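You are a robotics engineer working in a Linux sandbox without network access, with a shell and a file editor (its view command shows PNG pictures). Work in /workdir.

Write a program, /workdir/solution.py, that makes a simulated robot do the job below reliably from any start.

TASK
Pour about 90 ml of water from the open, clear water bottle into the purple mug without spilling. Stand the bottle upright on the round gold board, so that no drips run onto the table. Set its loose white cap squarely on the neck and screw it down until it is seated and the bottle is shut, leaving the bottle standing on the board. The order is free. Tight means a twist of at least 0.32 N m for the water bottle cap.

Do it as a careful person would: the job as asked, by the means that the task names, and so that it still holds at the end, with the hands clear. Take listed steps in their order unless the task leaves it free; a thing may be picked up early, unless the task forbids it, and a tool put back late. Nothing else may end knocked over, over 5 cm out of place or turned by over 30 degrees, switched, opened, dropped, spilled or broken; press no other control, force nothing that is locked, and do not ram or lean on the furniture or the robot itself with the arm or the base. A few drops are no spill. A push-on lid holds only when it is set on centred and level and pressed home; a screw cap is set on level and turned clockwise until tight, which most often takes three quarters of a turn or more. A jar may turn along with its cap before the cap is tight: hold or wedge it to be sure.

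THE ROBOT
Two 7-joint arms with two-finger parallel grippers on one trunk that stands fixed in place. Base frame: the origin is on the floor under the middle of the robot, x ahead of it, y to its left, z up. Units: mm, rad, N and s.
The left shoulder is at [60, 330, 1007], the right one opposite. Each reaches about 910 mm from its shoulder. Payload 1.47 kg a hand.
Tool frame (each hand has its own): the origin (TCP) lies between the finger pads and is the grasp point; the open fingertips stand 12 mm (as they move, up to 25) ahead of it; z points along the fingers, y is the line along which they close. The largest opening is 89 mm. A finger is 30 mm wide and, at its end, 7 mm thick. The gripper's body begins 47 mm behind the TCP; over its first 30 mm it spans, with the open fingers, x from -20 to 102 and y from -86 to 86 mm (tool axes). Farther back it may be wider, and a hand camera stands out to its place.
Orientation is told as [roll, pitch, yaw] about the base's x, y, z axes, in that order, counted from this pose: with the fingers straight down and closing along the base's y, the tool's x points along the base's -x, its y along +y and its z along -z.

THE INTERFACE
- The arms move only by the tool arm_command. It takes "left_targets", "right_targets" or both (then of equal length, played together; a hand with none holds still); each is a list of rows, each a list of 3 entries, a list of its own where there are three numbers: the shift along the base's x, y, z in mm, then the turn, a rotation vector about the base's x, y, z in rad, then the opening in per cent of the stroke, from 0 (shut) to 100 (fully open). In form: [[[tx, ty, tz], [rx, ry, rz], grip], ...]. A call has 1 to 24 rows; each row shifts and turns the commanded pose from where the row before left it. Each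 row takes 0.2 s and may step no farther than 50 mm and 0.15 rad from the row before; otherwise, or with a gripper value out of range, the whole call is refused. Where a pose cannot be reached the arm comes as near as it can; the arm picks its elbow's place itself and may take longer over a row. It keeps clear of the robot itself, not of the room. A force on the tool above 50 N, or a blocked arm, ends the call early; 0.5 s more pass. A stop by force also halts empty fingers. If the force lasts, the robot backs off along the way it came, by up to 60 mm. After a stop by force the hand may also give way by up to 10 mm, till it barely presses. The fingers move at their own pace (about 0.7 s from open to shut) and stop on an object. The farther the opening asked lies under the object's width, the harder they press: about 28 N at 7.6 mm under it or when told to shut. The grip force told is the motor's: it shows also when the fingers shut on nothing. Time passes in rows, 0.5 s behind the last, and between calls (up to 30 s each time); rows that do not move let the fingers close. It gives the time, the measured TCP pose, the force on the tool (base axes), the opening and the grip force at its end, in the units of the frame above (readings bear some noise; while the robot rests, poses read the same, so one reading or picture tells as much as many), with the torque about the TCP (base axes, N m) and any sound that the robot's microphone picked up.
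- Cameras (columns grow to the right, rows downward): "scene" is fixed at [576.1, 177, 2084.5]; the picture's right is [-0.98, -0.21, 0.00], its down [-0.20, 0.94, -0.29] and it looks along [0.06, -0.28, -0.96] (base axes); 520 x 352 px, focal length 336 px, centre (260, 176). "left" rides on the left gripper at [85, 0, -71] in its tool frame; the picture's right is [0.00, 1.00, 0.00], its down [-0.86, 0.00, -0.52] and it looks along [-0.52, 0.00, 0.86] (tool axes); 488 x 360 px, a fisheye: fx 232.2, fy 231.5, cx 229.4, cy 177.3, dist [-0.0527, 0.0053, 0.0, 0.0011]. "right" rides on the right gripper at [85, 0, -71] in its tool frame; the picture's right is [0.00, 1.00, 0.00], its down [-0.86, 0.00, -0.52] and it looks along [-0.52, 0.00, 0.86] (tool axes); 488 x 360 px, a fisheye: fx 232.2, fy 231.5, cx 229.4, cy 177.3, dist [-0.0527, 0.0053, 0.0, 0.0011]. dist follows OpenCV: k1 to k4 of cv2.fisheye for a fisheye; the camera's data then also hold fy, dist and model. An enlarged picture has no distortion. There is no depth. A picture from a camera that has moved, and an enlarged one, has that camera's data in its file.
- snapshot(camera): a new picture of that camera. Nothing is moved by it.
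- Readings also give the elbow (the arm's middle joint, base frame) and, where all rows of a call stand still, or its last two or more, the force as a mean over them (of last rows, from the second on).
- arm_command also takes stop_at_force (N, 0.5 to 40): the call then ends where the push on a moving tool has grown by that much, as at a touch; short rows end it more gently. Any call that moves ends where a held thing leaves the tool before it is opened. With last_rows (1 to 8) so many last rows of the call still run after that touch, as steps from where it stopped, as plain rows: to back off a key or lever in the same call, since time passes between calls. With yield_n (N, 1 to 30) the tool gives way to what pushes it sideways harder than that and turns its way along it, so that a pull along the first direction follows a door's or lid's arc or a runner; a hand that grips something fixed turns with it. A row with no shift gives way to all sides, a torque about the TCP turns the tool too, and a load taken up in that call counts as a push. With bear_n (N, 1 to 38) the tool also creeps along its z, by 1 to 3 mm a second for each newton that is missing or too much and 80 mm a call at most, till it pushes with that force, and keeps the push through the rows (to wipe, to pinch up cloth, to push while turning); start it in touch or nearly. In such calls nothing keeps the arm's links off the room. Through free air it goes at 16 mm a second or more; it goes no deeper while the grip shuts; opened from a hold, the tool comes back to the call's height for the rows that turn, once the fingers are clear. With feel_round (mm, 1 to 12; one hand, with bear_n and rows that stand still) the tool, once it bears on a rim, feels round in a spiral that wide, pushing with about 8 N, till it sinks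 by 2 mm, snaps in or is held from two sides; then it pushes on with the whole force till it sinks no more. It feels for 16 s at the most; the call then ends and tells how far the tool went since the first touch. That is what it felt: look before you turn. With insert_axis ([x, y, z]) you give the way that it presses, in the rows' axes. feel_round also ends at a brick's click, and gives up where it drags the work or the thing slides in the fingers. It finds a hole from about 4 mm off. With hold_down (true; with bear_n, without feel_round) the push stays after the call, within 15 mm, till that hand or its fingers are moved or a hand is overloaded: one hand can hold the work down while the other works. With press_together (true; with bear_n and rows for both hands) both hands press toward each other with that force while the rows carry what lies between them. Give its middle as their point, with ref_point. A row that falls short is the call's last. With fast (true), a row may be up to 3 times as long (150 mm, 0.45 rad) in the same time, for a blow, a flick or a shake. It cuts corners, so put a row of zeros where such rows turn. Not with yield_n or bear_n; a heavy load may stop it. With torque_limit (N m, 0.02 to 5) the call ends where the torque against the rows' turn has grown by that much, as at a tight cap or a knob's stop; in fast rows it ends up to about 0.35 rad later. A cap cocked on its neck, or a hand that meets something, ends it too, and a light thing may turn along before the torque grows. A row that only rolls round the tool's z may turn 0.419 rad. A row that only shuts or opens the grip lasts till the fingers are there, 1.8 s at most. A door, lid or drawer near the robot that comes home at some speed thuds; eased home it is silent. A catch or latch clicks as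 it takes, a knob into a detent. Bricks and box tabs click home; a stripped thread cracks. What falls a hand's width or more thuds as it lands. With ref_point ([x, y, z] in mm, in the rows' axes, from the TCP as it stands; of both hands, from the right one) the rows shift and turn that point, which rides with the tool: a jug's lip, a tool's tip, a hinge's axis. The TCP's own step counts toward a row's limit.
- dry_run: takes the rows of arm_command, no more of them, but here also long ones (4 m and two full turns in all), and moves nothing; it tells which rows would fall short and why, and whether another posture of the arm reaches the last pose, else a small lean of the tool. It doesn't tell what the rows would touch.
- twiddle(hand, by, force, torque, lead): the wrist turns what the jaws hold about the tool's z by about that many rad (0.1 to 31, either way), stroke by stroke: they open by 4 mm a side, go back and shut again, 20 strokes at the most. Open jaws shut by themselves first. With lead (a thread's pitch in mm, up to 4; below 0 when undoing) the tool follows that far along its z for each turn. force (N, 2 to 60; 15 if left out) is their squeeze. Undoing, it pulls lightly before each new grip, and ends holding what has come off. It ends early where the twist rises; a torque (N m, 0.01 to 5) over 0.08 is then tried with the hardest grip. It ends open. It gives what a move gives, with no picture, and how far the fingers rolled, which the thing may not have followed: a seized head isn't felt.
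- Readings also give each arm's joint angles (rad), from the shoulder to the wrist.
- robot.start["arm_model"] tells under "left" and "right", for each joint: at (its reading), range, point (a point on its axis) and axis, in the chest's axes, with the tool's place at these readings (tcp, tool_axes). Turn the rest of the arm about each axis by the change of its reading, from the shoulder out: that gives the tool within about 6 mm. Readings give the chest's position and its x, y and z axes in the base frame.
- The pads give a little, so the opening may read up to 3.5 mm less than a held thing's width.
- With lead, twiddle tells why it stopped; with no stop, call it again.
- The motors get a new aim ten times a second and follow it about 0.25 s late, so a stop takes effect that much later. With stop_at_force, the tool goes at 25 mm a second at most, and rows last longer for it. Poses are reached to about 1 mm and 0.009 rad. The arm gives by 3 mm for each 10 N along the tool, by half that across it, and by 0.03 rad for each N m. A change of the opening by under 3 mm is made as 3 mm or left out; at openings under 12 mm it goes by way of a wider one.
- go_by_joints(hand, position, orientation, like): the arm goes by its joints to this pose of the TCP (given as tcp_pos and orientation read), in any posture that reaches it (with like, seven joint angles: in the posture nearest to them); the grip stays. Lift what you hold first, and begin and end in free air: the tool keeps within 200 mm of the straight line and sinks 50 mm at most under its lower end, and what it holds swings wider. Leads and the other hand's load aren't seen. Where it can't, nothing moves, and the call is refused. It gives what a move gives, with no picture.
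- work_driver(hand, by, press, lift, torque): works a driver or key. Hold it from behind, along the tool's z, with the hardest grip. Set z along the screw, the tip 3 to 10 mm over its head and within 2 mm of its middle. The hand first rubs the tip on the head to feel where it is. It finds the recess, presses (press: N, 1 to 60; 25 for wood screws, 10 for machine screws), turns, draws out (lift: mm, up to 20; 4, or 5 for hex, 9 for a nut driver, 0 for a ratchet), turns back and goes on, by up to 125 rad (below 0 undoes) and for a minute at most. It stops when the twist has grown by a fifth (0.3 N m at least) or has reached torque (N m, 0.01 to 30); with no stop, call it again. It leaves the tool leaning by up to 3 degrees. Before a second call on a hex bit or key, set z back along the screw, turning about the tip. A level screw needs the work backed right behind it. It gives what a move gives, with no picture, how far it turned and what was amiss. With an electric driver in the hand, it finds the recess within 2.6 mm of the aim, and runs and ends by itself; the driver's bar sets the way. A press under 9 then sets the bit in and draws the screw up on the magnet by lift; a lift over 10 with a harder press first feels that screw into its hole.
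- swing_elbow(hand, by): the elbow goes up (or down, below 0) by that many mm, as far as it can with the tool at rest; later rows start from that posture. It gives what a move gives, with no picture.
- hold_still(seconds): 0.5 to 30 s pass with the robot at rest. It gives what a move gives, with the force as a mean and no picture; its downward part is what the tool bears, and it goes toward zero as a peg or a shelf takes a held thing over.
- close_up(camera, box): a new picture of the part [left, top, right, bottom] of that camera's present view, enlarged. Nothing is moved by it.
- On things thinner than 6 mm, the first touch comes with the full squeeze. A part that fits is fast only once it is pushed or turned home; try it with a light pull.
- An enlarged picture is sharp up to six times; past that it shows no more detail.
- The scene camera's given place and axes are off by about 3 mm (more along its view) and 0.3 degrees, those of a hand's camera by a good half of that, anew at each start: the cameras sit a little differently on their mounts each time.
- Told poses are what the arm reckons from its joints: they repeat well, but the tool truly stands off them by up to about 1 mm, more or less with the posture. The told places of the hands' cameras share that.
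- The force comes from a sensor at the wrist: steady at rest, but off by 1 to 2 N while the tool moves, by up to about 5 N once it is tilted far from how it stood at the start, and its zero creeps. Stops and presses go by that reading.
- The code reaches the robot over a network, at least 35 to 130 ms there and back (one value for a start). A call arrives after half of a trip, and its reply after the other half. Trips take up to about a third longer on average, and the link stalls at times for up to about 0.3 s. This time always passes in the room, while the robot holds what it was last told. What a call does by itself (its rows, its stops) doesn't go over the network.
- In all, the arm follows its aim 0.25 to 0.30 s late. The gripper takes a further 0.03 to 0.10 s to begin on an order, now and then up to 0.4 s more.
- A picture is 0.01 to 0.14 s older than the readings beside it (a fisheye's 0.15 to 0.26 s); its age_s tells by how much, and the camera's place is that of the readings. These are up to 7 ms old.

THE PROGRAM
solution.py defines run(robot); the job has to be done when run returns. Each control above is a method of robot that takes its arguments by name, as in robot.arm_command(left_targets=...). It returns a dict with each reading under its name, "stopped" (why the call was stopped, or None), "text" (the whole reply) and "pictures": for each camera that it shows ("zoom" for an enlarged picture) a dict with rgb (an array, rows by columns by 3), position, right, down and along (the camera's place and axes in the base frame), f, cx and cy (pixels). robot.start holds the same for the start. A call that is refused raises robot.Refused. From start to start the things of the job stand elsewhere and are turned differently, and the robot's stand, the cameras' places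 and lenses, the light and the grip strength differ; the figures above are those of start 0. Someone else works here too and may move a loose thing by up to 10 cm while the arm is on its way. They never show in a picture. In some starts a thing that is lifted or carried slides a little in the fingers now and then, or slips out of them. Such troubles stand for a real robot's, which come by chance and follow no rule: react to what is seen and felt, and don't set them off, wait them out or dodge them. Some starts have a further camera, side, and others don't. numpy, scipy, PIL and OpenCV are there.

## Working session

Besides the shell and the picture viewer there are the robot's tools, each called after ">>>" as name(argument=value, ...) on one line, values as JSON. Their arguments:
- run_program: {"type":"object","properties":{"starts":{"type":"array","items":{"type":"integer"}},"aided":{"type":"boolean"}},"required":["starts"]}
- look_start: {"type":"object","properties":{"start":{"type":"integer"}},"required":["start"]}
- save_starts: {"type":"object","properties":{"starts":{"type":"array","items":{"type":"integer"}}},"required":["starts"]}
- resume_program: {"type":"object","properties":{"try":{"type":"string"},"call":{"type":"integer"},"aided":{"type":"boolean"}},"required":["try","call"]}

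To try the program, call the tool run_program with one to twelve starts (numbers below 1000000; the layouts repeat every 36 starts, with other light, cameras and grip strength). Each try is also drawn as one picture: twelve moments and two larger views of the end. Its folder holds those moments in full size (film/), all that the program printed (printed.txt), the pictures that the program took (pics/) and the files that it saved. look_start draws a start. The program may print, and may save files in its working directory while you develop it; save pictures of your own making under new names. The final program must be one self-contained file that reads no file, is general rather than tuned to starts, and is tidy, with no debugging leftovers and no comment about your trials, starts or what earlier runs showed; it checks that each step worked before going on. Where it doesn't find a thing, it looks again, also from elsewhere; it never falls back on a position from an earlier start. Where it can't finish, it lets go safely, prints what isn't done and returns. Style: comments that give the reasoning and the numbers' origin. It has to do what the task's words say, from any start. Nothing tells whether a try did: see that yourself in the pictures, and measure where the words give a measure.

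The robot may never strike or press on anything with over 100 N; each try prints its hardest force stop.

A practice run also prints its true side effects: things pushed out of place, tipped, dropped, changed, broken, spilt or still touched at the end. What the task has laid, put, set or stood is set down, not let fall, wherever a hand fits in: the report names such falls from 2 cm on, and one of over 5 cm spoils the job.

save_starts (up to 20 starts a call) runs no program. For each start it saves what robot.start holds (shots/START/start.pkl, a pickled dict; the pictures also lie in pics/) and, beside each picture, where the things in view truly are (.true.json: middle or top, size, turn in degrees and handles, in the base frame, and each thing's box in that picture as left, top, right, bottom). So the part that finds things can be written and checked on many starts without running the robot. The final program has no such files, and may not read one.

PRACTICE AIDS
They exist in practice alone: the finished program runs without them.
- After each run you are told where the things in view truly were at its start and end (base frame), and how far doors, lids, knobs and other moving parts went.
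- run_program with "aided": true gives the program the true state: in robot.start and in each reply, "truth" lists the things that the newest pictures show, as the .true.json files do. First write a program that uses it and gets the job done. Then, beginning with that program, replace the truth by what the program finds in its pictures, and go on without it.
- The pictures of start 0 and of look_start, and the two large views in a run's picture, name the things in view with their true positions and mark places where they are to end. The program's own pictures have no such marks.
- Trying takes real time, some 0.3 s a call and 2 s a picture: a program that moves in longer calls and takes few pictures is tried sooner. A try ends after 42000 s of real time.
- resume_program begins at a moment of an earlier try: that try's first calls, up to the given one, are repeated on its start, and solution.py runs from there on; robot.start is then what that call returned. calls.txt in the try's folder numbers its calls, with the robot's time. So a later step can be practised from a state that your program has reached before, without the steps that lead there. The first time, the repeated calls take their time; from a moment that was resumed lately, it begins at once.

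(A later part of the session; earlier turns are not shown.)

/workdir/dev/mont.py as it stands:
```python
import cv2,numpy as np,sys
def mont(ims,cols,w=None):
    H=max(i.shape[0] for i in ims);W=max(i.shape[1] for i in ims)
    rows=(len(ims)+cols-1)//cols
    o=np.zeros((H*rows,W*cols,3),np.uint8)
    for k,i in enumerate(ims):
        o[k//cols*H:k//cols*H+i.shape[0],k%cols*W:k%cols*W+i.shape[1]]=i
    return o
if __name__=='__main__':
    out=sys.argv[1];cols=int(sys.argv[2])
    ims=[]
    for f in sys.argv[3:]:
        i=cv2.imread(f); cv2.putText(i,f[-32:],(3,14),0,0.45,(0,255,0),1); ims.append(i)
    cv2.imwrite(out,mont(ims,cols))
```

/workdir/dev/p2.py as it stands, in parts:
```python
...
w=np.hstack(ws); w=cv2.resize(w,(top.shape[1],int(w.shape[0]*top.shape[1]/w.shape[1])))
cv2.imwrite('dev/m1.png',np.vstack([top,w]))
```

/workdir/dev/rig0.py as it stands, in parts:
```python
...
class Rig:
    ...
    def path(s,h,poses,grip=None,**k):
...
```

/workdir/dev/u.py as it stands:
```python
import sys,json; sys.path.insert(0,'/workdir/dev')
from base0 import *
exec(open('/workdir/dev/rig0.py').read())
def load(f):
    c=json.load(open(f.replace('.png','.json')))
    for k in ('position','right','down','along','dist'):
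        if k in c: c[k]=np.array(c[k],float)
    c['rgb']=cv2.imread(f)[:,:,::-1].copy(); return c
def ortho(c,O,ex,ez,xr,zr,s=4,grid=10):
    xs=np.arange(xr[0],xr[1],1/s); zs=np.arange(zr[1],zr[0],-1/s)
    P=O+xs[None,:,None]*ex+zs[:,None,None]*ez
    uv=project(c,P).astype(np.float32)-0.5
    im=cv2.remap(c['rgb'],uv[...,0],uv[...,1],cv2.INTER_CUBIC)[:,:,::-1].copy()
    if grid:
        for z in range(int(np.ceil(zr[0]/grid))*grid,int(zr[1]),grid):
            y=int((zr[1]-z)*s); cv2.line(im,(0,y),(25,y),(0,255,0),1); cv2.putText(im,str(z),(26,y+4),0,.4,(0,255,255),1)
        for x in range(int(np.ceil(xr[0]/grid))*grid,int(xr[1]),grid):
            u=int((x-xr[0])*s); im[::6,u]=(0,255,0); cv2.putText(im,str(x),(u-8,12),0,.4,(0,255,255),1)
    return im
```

View /workdir/start0/pics/000_scene.png

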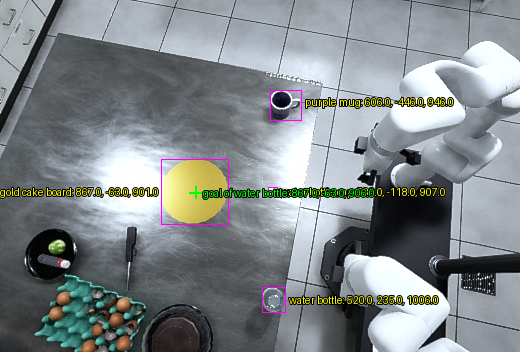

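```bash
cd /workdir; cat > dev/v1.py <<'E'
import sys; sys.path.insert(0,'/workdir/dev')
from u import *
from mont import mont
import glob
tag=sys.argv[1]; ims=[]
for f in sorted(glob.glob('runs/009_start*/log.pkl')):
    for t,c,T in pickle.load(open(f,'rb')):
        if t==tag:
            im=c['rgb'][:,:,::-1].copy(); cv2.putText(im,f[14:17],(3,14),0,.5,(0,255,0),1); ims.append(im)
cv2.imwrite('dev/m1.png',mont(ims,4))
E
python3 dev/v1.py right; cp dev/m1.png dev/m2.png; python3 dev/v1.py scene2
```

```text
(no output)
```

View /workdir/dev/m2.png

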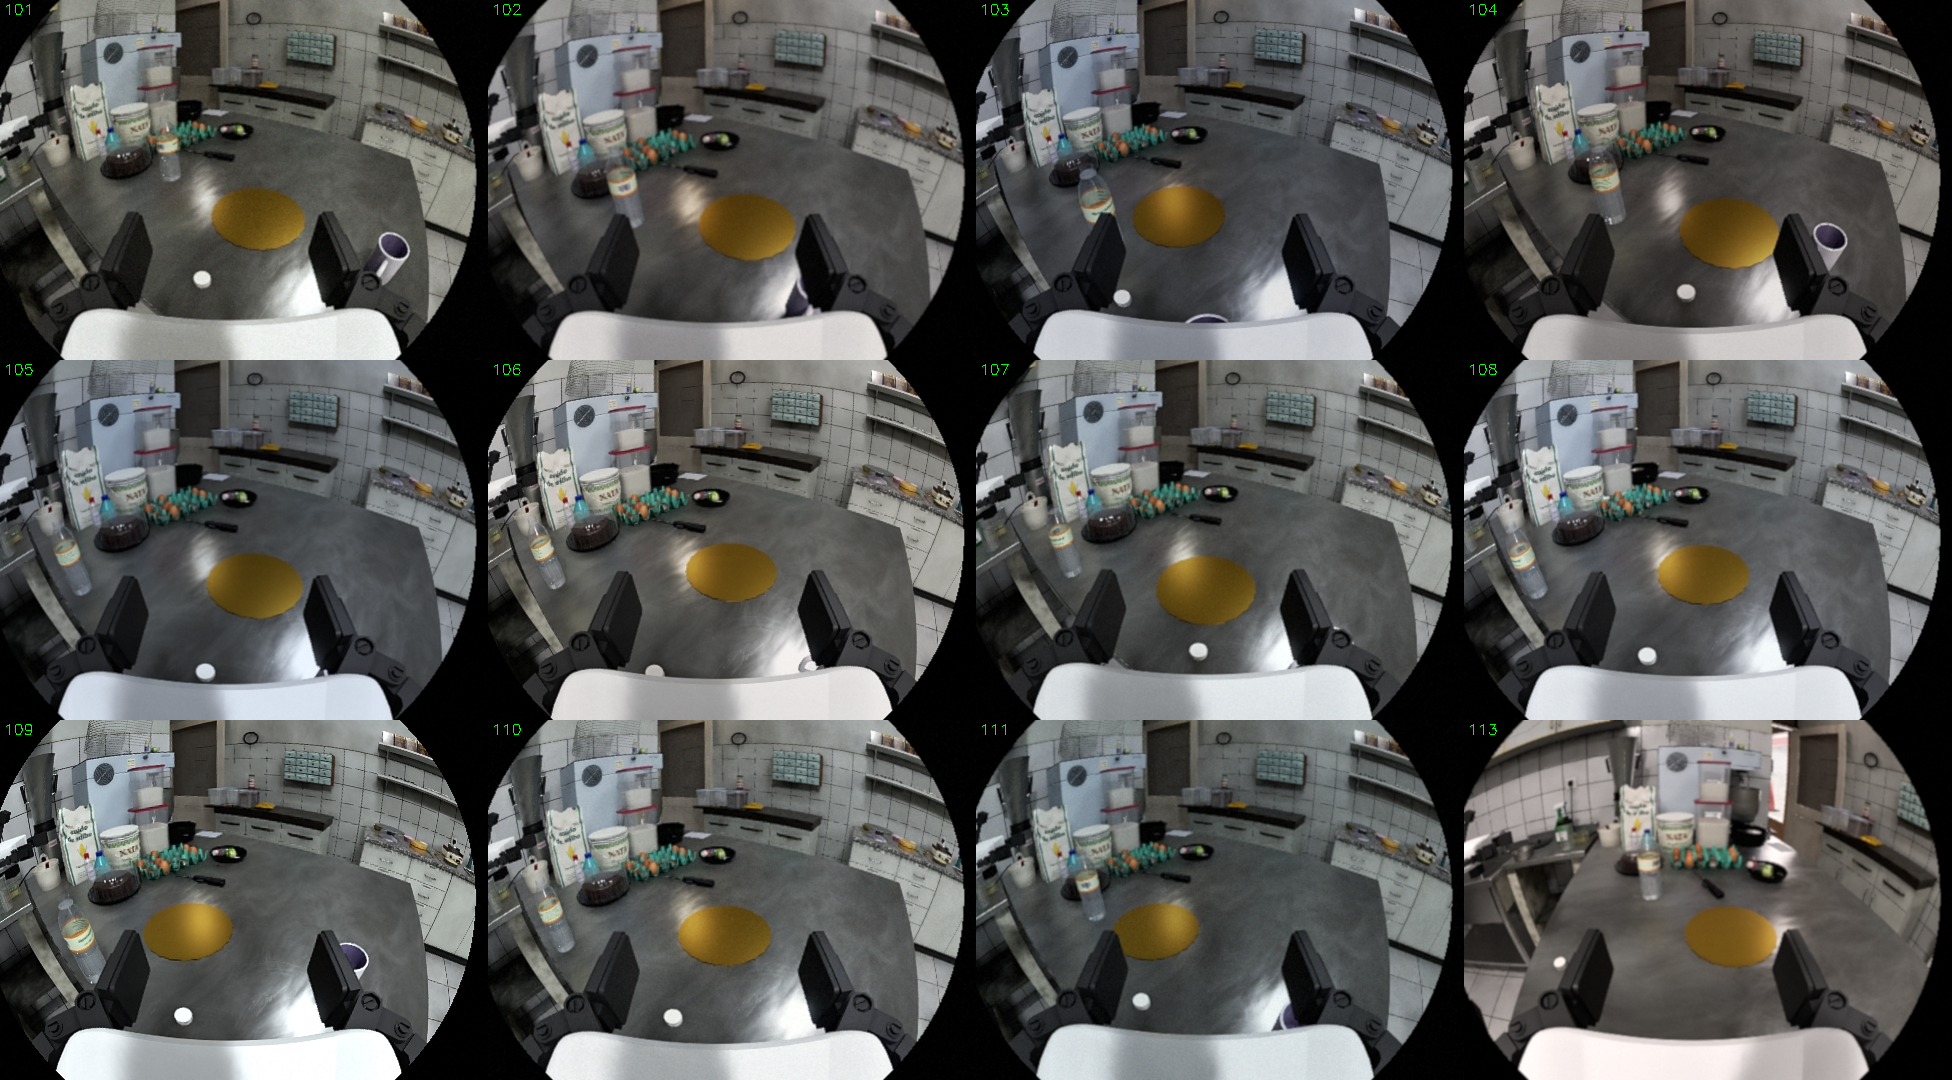

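View /workdir/dev/m1.png

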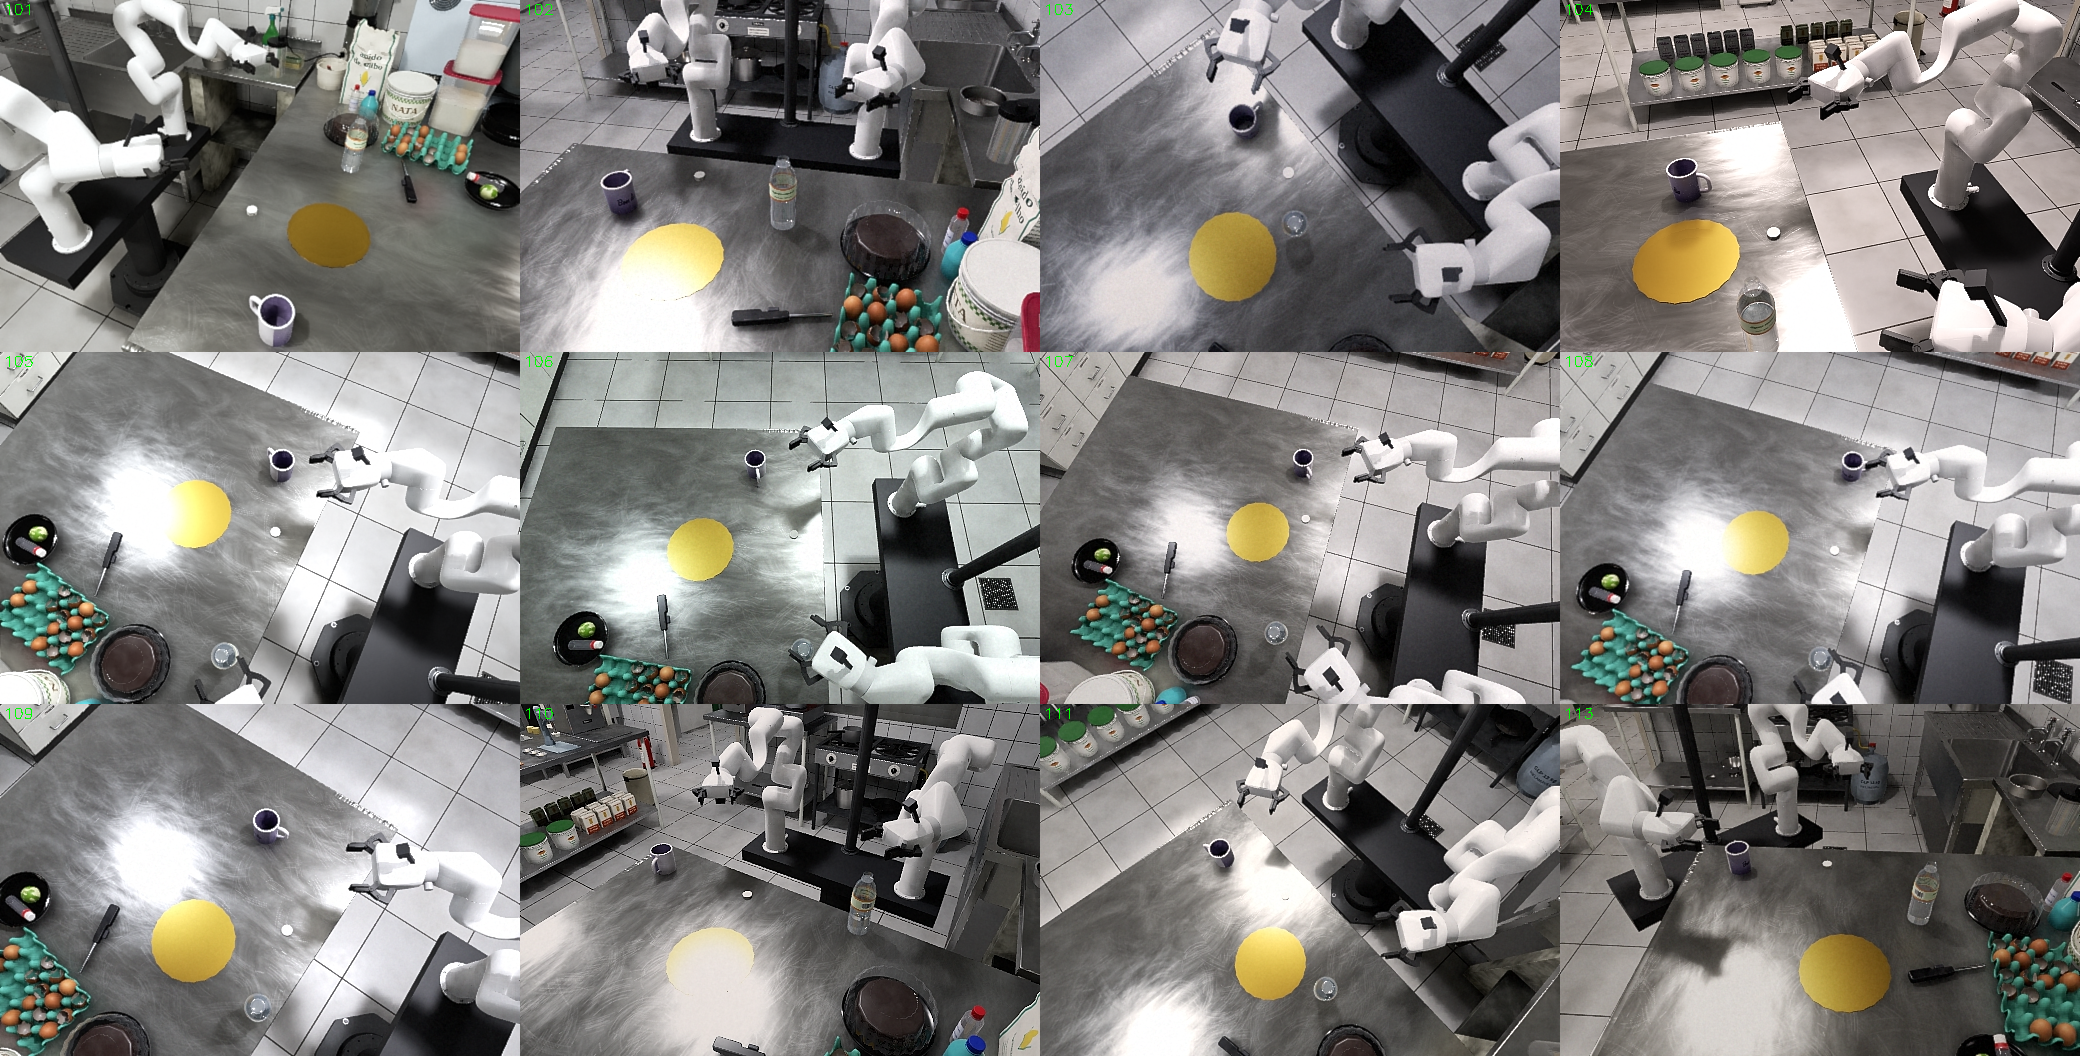

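```bash
cd /workdir; ls runs/010_start0/pics/*.png | tr '\n' ' '; cat runs/010_start0/printed.txt | cut -c1-200; cat dev/e8.py; cat runs/011_start36/printed.txt | cut -c1-220
```

```text
runs/010_start0/pics/000_left.png runs/010_start0/pics/000_right.png runs/010_start0/pics/000_scene.png runs/010_start0/pics/022_right.png runs/010_start0/pics/023_zoom.png runs/010_start0/pics/028_zoom.png runs/010_start0/pics/029_right.png runs/010_start0/pics/040_right.png runs/010_start0/pics/041_zoom.png runs/010_start0/pics/046_zoom.png runs/010_start0/pics/047_right.png runs/010_start0/pics/057_right.png runs/010_start0/pics/058_zoom.png runs/010_start0/pics/063_zoom.png runs/010_start0/pics/064_right.png runs/010_start0/pics/075_right.png runs/010_start0/pics/076_zoom.png runs/010_start0/pics/081_zoom.png runs/010_start0/pics/082_right.png runs/010_start0/pics/093_right.png runs/010_start0/pics/094_zoom.png runs/010_start0/pics/099_zoom.png right gap 58.9 F 26.0
weight [ 0.07  0.01 -2.43]
0 w [-0.96  0.47 -4.14] 60 [-116.857  -33.227  203.872]
86 85.87 [np.float64(-4.06), np.float64(-4.07), np.float64(-4.07), np.float64(-4.1), np.float64(-4.11)]
86 w [-0.81  0.35 -4.3 ] 60 [-116.857  -33.227  203.872]
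88 88.22 [np.float64(-4.17), np.float64(-4.16), np.float64(-4.1), np.float64(-4.1), np.float64(-4.09)]
88 w [-0.85  0.51 -4.15] 60 [-116.857  -33.227  203.872]
89.5 89.6 [np.float64(-4.13), np.float64(-4.07), np.float64(-4.05), np.float64(-4.04), np.float64(-4.0)]
89.5 w [-0.81  0.59 -4.02] 60 [-116.857  -33.227  203.872]
91 90.97 [np.float64(-4.01), np.float64(-3.93), np.float64(-3.88), np.float64(-3.9), np.float64(-3.87)]
91 w [-0.92  0.62 -3.91] 60 [-116.857  -33.227  203.872]
import io,contextlib
def run(robot):
    g=Rig(robot); T=g.truth
    def mv(*a,**k):
        with contextlib.redirect_stdout(io.StringIO()): return g.move(*a,**k)
    def rel(tag):
        g.snap('right'); p,R=g.pose('right'); b=T['water bottle']
        print(tag,g.last['t'],(R.T@(np.array(b['centre'])-p)).round(1),b['tilt'],g.last['right_finger_gap'],g.last['right_gripper_force'])
    B=np.array(T['water bottle']['centre']); M=np.array(T['purple mug']['centre'])
    sh=np.array([60,-330,1007.]); GH=125
    def rad(p): return np.arctan2(p[1]-sh[1],p[0]-sh[0])
    with contextlib.redirect_stdout(io.StringIO()):
      for h,s in (('left',1),('right',-1)):
        b=-s*0.15 if h=='right' else 0.3
        p=np.array([60,330*s,1007.])+470*np.array([np.cos(b),np.sin(b),0]); p[2]=1200; R=side_R(b-s*.45)
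        g.joints(h,p,R,g.kin[h].ik(p,R,[0.2,-0.5,-0.1,2.5,2.0,0.8,-2.1]))
    R=side_R(rad(B)+.4); G=np.r_[B[:2],900+GH]
    mv('right',G-R[:,2]*110+[0,0,130],R); mv('right',G-R[:,2]*110,R); mv('right',G,R,step=20); mv('right',G,R)
    with contextlib.redirect_stdout(io.StringIO()): g.setgrip('right',55)
    rel('grip')
    mv('right',G+[0,0,20],R,step=10); rel('lift')
    mv('right',G+[0,0,125],R)
    yaw=rad(M)+.55; R=side_R(yaw); d=R[:,1]; z=R[:,2]
    mid=np.array([640,-80,1150.]); mv('right',mid,side_R(rad(mid)+.5)); rel('mid')
    def pose(t):
        Rt=rv(z*np.radians(t))@R
        lip=np.r_[M[:2],991+np.interp(t,[0,50,60,70,80,85,90,95],[235,95,62,40,24,18,13,9])]-d*22
        return lip-Rt@np.array([211.5-GH,13.5,0]),Rt
    mv('right',*pose(0)); rel(0)
    g.path('right',[pose(a) for a in np.linspace(0,60,13)[1:]]); rel(60)
    for k in range(2):
        g.path('right',[pose(a) for a in np.linspace(60,76,5)[1:]]); rel(76)
        g.weigh('right',15); rel('wait')
        g.path('right',[pose(a) for a in np.linspace(76,60,5)[1:]]); rel(60)
    g.path('right',[pose(a) for a in np.linspace(60,0,13)[1:]]); rel(0)
    g.weigh('right',30); rel('wait')
grip 15.5 [-18.6   0.3   2. ] 0 58.8 24.9
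lift 16.9 [-18.9  -0.3   1.3] 0 58.8 25.4
mid 21.5 [-19.5   0.2   0.8] 0 58.8 25.3
0 24.7 [-19.8   0.1   1.1] 0 58.8 25.7
60 27.9 [-18.9   0.1   1.1] 60 58.8 25.8
76 29.4 [-18.7  -0.2   1.8] 76 58.8 25.9
wait 45.2 [-18.8   0.    1.8] 76 58.8 25.4
60 46.8 [-18.5   0.    1.7] 60 58.8 25.8
76 48.3 [-19.3  -0.4   1.1] 76 58.8 25.7
wait 64.1 [-19.2  -0.2   1.1] 76 58.8 25.9
60 65.7 [-18.6   0.5   1.1] 60 58.8 25.2
0 68.8 [-17.9   0.4   1. ] 0 58.8 25.4
wait 99.6 [-19.3   0.4   1.5] 0 58.8 25.2
```

```bash
cd /workdir; python3 dev/v1.py right_bottle
```

```text
(no output)
```

View /workdir/dev/m1.png

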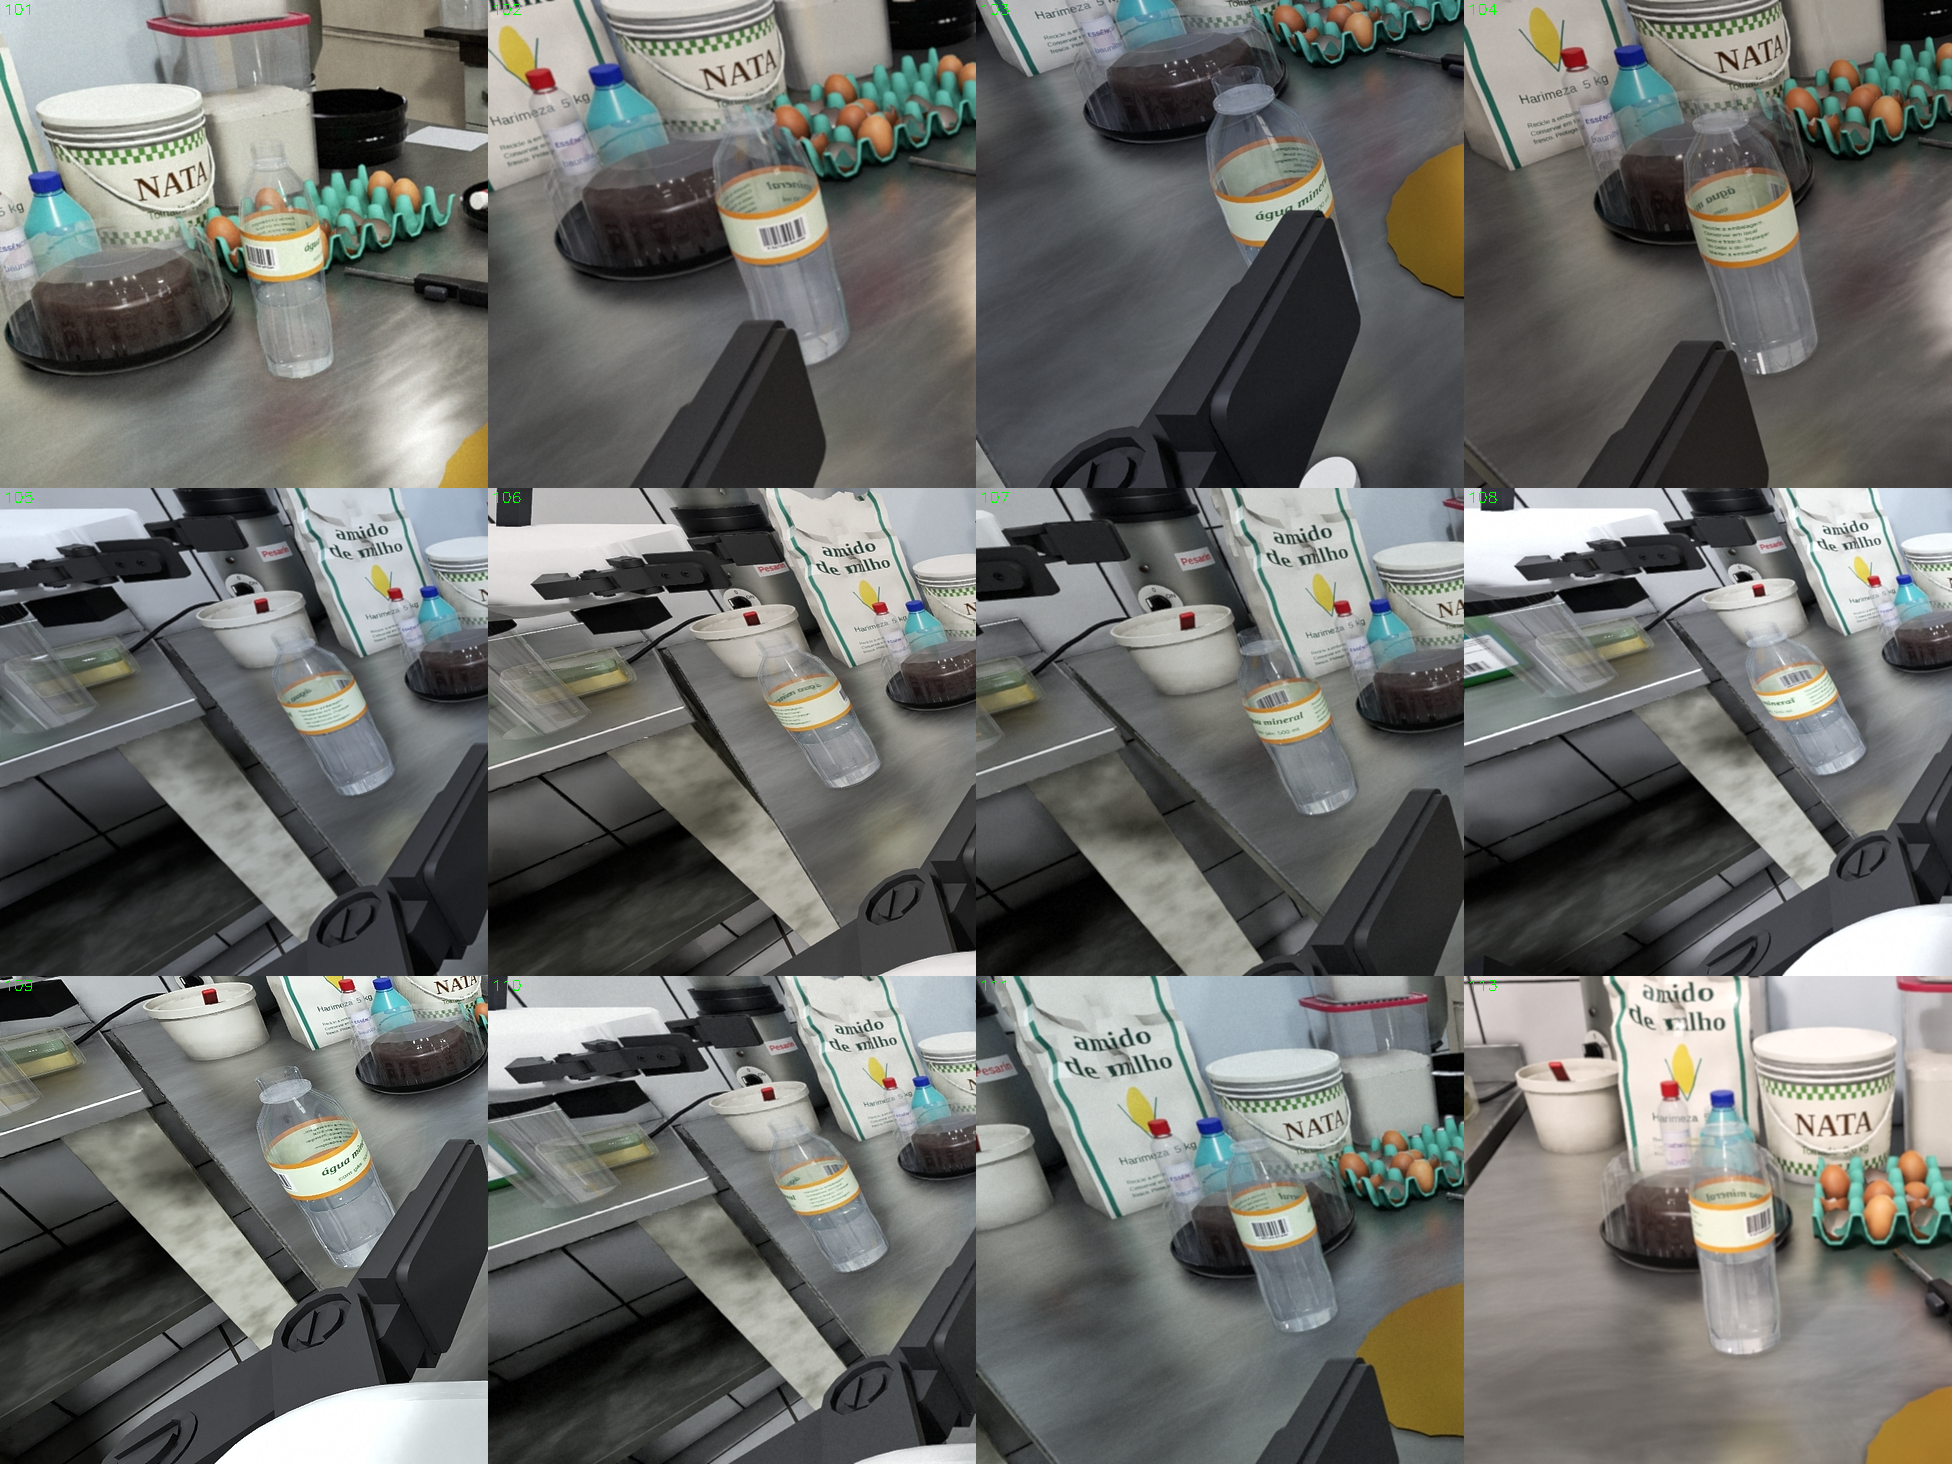

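```bash
cd /workdir; P=runs/010_start0/pics; python3 dev/mont.py dev/m1.png 4 $P/022_right.png $P/040_right.png $P/057_right.png $P/093_right.png $P/029_right.png $P/047_right.png $P/064_right.png $P/082_right.png $P/046_zoom.png $P/063_zoom.png $P/081_zoom.png $P/099_zoom.png
```

```text
(no output)
```

View /workdir/dev/m1.png

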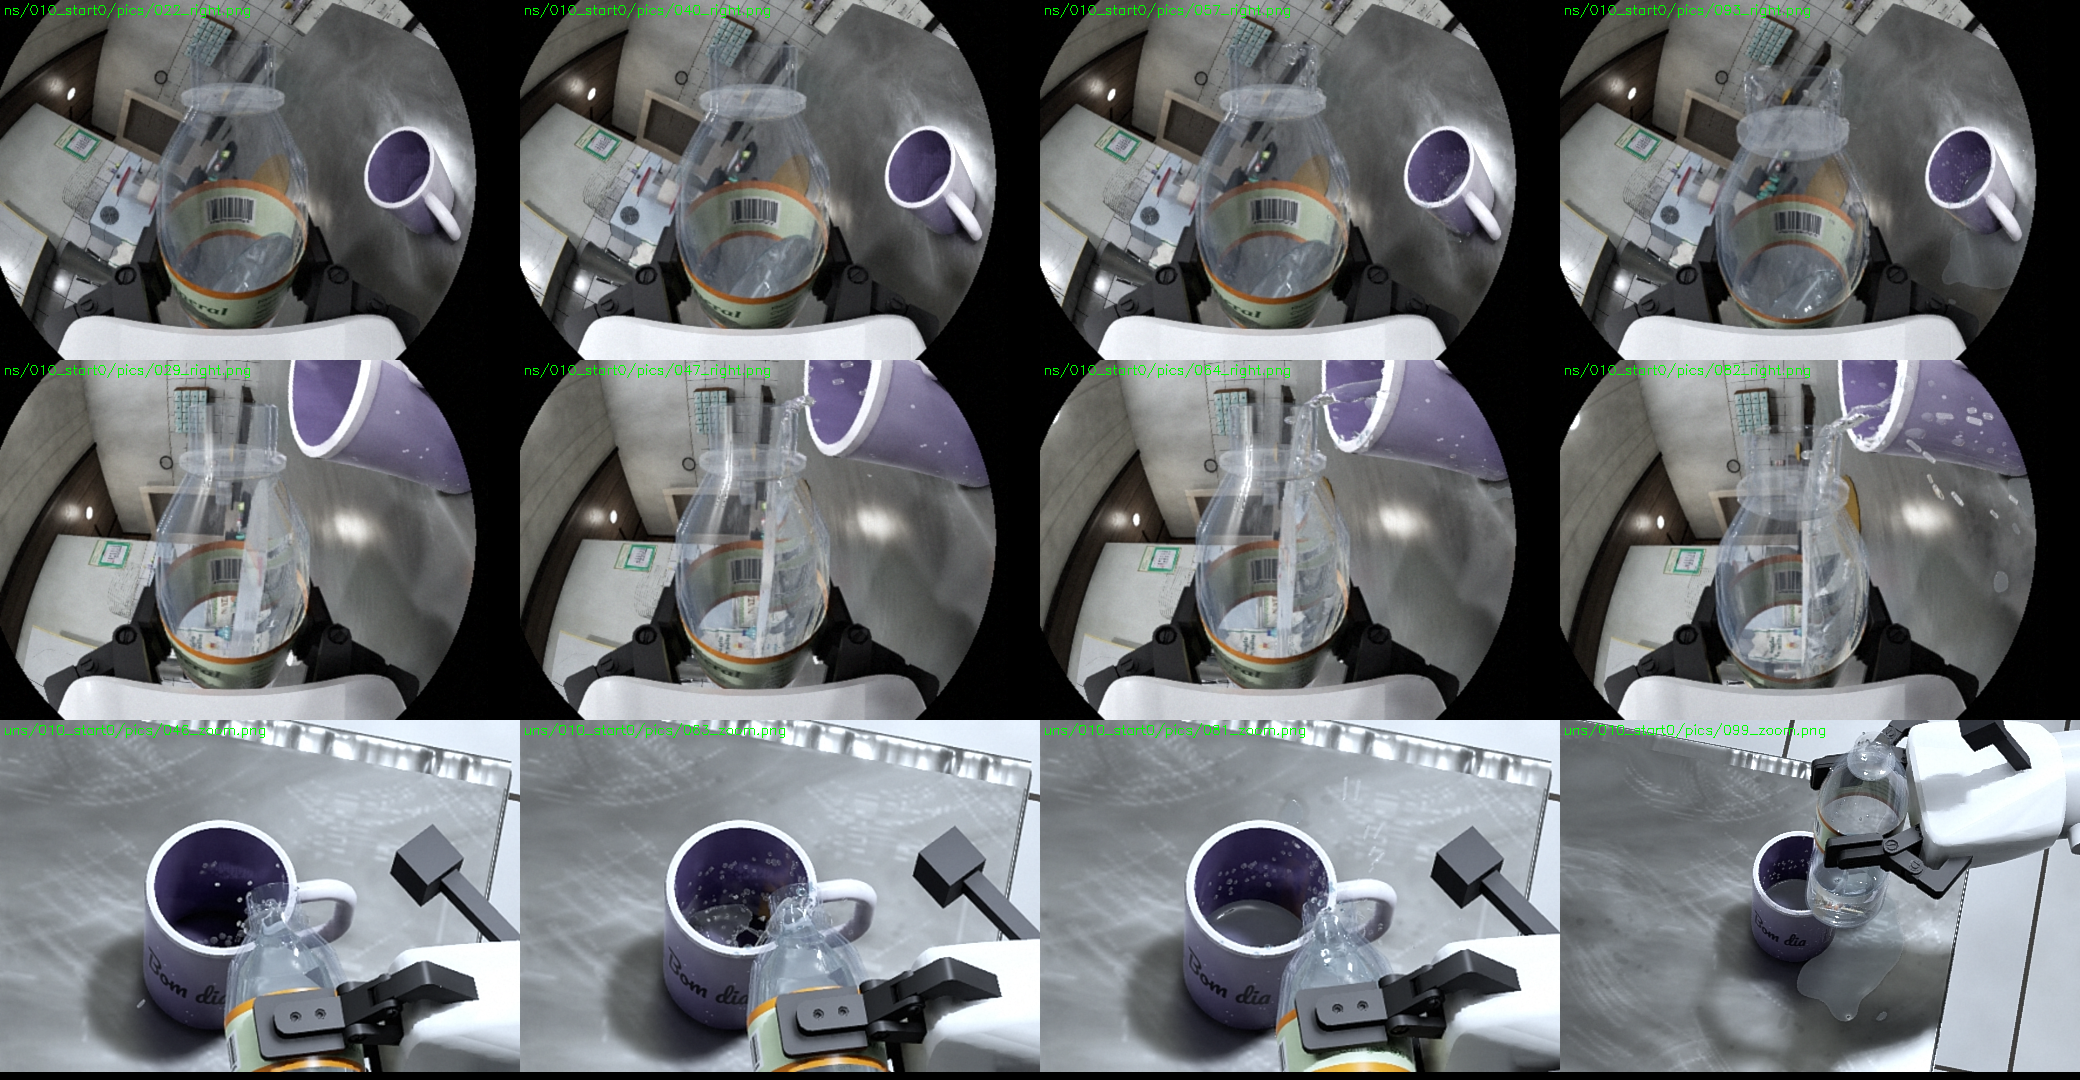

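```bash
cd /workdir; ls runs/006_start0/pics/*.png runs/005_start0/pics/*.png runs/008_start0/pics/*.png| tr '\n' ' '; cat dev/e3.py; python3 dev/mont.py dev/m1.png 4 $(ls runs/006_start0/pics/*.png | grep -v 000_ | head -12)
```

```text
runs/005_start0/pics/056_left.png runs/005_start0/pics/079_zoom.png runs/005_start0/pics/103_zoom.png runs/005_start0/pics/123_zoom.png runs/005_start0/pics/124_right.png runs/005_start0/pics/134_zoom.png runs/005_start0/pics/144_zoom.png runs/005_start0/pics/145_right.png runs/005_start0/pics/155_zoom.png runs/005_start0/pics/165_zoom.png runs/005_start0/pics/166_right.png runs/005_start0/pics/185_zoom.png runs/005_start0/pics/195_zoom.png runs/005_start0/pics/196_scene.png runs/005_start0/pics/197_zoom.png runs/005_start0/pics/198_right.png runs/006_start0/pics/000_left.png runs/006_start0/pics/000_right.png runs/006_start0/pics/000_scene.png runs/006_start0/pics/004_left.png runs/006_start0/pics/005_zoom.png runs/006_start0/pics/007_left.png runs/006_start0/pics/008_zoom.png runs/006_start0/pics/012_left.png runs/006_start0/pics/015_left.png runs/006_start0/pics/016_zoom.png runs/006_start0/pics/028_right.png runs/006_start0/pics/032_left.png runs/006_start0/pics/033_zoom.png runs/006_start0/pics/035_left.png runs/006_start0/pics/036_zoom.png runs/006_start0/pics/037_right.png runs/006_start0/pics/039_left.png runs/006_start0/pics/040_zoom.png runs/006_start0/pics/041_right.png runs/008_start0/pics/038_left.png def zoom_at(g,cam,c,P,half):
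    u,v=project(c,P); H,W=c['rgb'].shape[:2]
    return g.zoom(cam,[max(0,u-half),max(0,v-half),min(W,u+half),min(H,v+half)])
def down_R(yaw): return rv([0,0,yaw])@R0
def brief(r):
    print('  ',' | '.join(l for l in r['text'].split('\n') if not any(k in l for k in ('chest','elbow','joint angles'))))
def run(robot):
    g=Rig(robot); T=g.truth
    B=np.array(T['water bottle']['centre']); C=np.array(T['water bottle cap']['centre'])
    sh=np.array([60,-330,1007.])
    def rad(p): return np.arctan2(p[1]-sh[1],p[0]-sh[0])
    p=np.array([430,-330,1220.]); R=side_R(rad(p)+.5)
    q=g.kin['right'].ik(p,R,[0.2,0.1,-0.1,2.3,2.3,1.0,-2.5]); 
    g.joints('right',p,R,q)
    Rl=down_R(-0.7)
    g.move('left',C+[-40,40,160],Rl)
    c=g.snap('left'); zoom_at(g,'left',c,C,40)
    g.move('left',C+[0,0,70],Rl,grip=55)
    c=g.snap('left'); zoom_at(g,'left',c,C,60)
    brief(g.move('left',C+[0,0,5],Rl,stop_at_force=4))
    z=g.pose('left')[0][2]
    g.move('left',np.r_[C[:2],z+4],Rl)
    g.snap('left')
    g.setgrip('left',28)
    brief(g.last)
    g.move('left',C+[-40,40,140],Rl)
    c=g.snap('left');zoom_at(g,'left',c,g.pose('left')[0]-[0,0,15],60); print(T['water bottle cap'],g.pose('left')[0])
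    g.move('left',[400,300,1280],Rl)
    g.move('left',[330,480,1260],down_R(0.3))
    R=side_R(rad(B)+.45); G=np.array([B[0],B[1],1015.])
    g.move('right',G-R[:,2]*200+[0,0,100],R)
    g.move('right',G-R[:,2]*100,R)
    g.move('right',G,R,step=20)
    g.setgrip('right',60)
    g.move('right',G+[0,0,30],R,step=10)
    S=np.array([500,60,1045.]); R=side_R(rad(S)+.45)
    g.move('right',S,R)
    g.snap('right'); b=T['water bottle']; print(b,g.pose('right')[0])
    N=np.array(b['centre'])+[0,0,105.5]
    g.move('left',N+[0,30,110],down_R(-0.6))
    g.move('left',N+[0,0,60],down_R(-0.6))
    c=g.snap('left'); zoom_at(g,'left',c,N,60); print(T['water bottle cap'],T['water bottle'],g.pose('left')[0])
    off=np.array(T['water bottle cap']['centre'])-g.pose('left')[0]; off[2]=0
    g.move('left',N-off+[0,0,32])
    c=g.snap('left'); zoom_at(g,'left',c,N,60); g.snap('right')
    brief(g.move('left',N-off+[0,0,0],stop_at_force=4))
    c=g.snap('left'); zoom_at(g,'left',c,N,60); g.snap('right');print(T['water bottle cap'],T['water bottle'],g.pose('left')[0])
```

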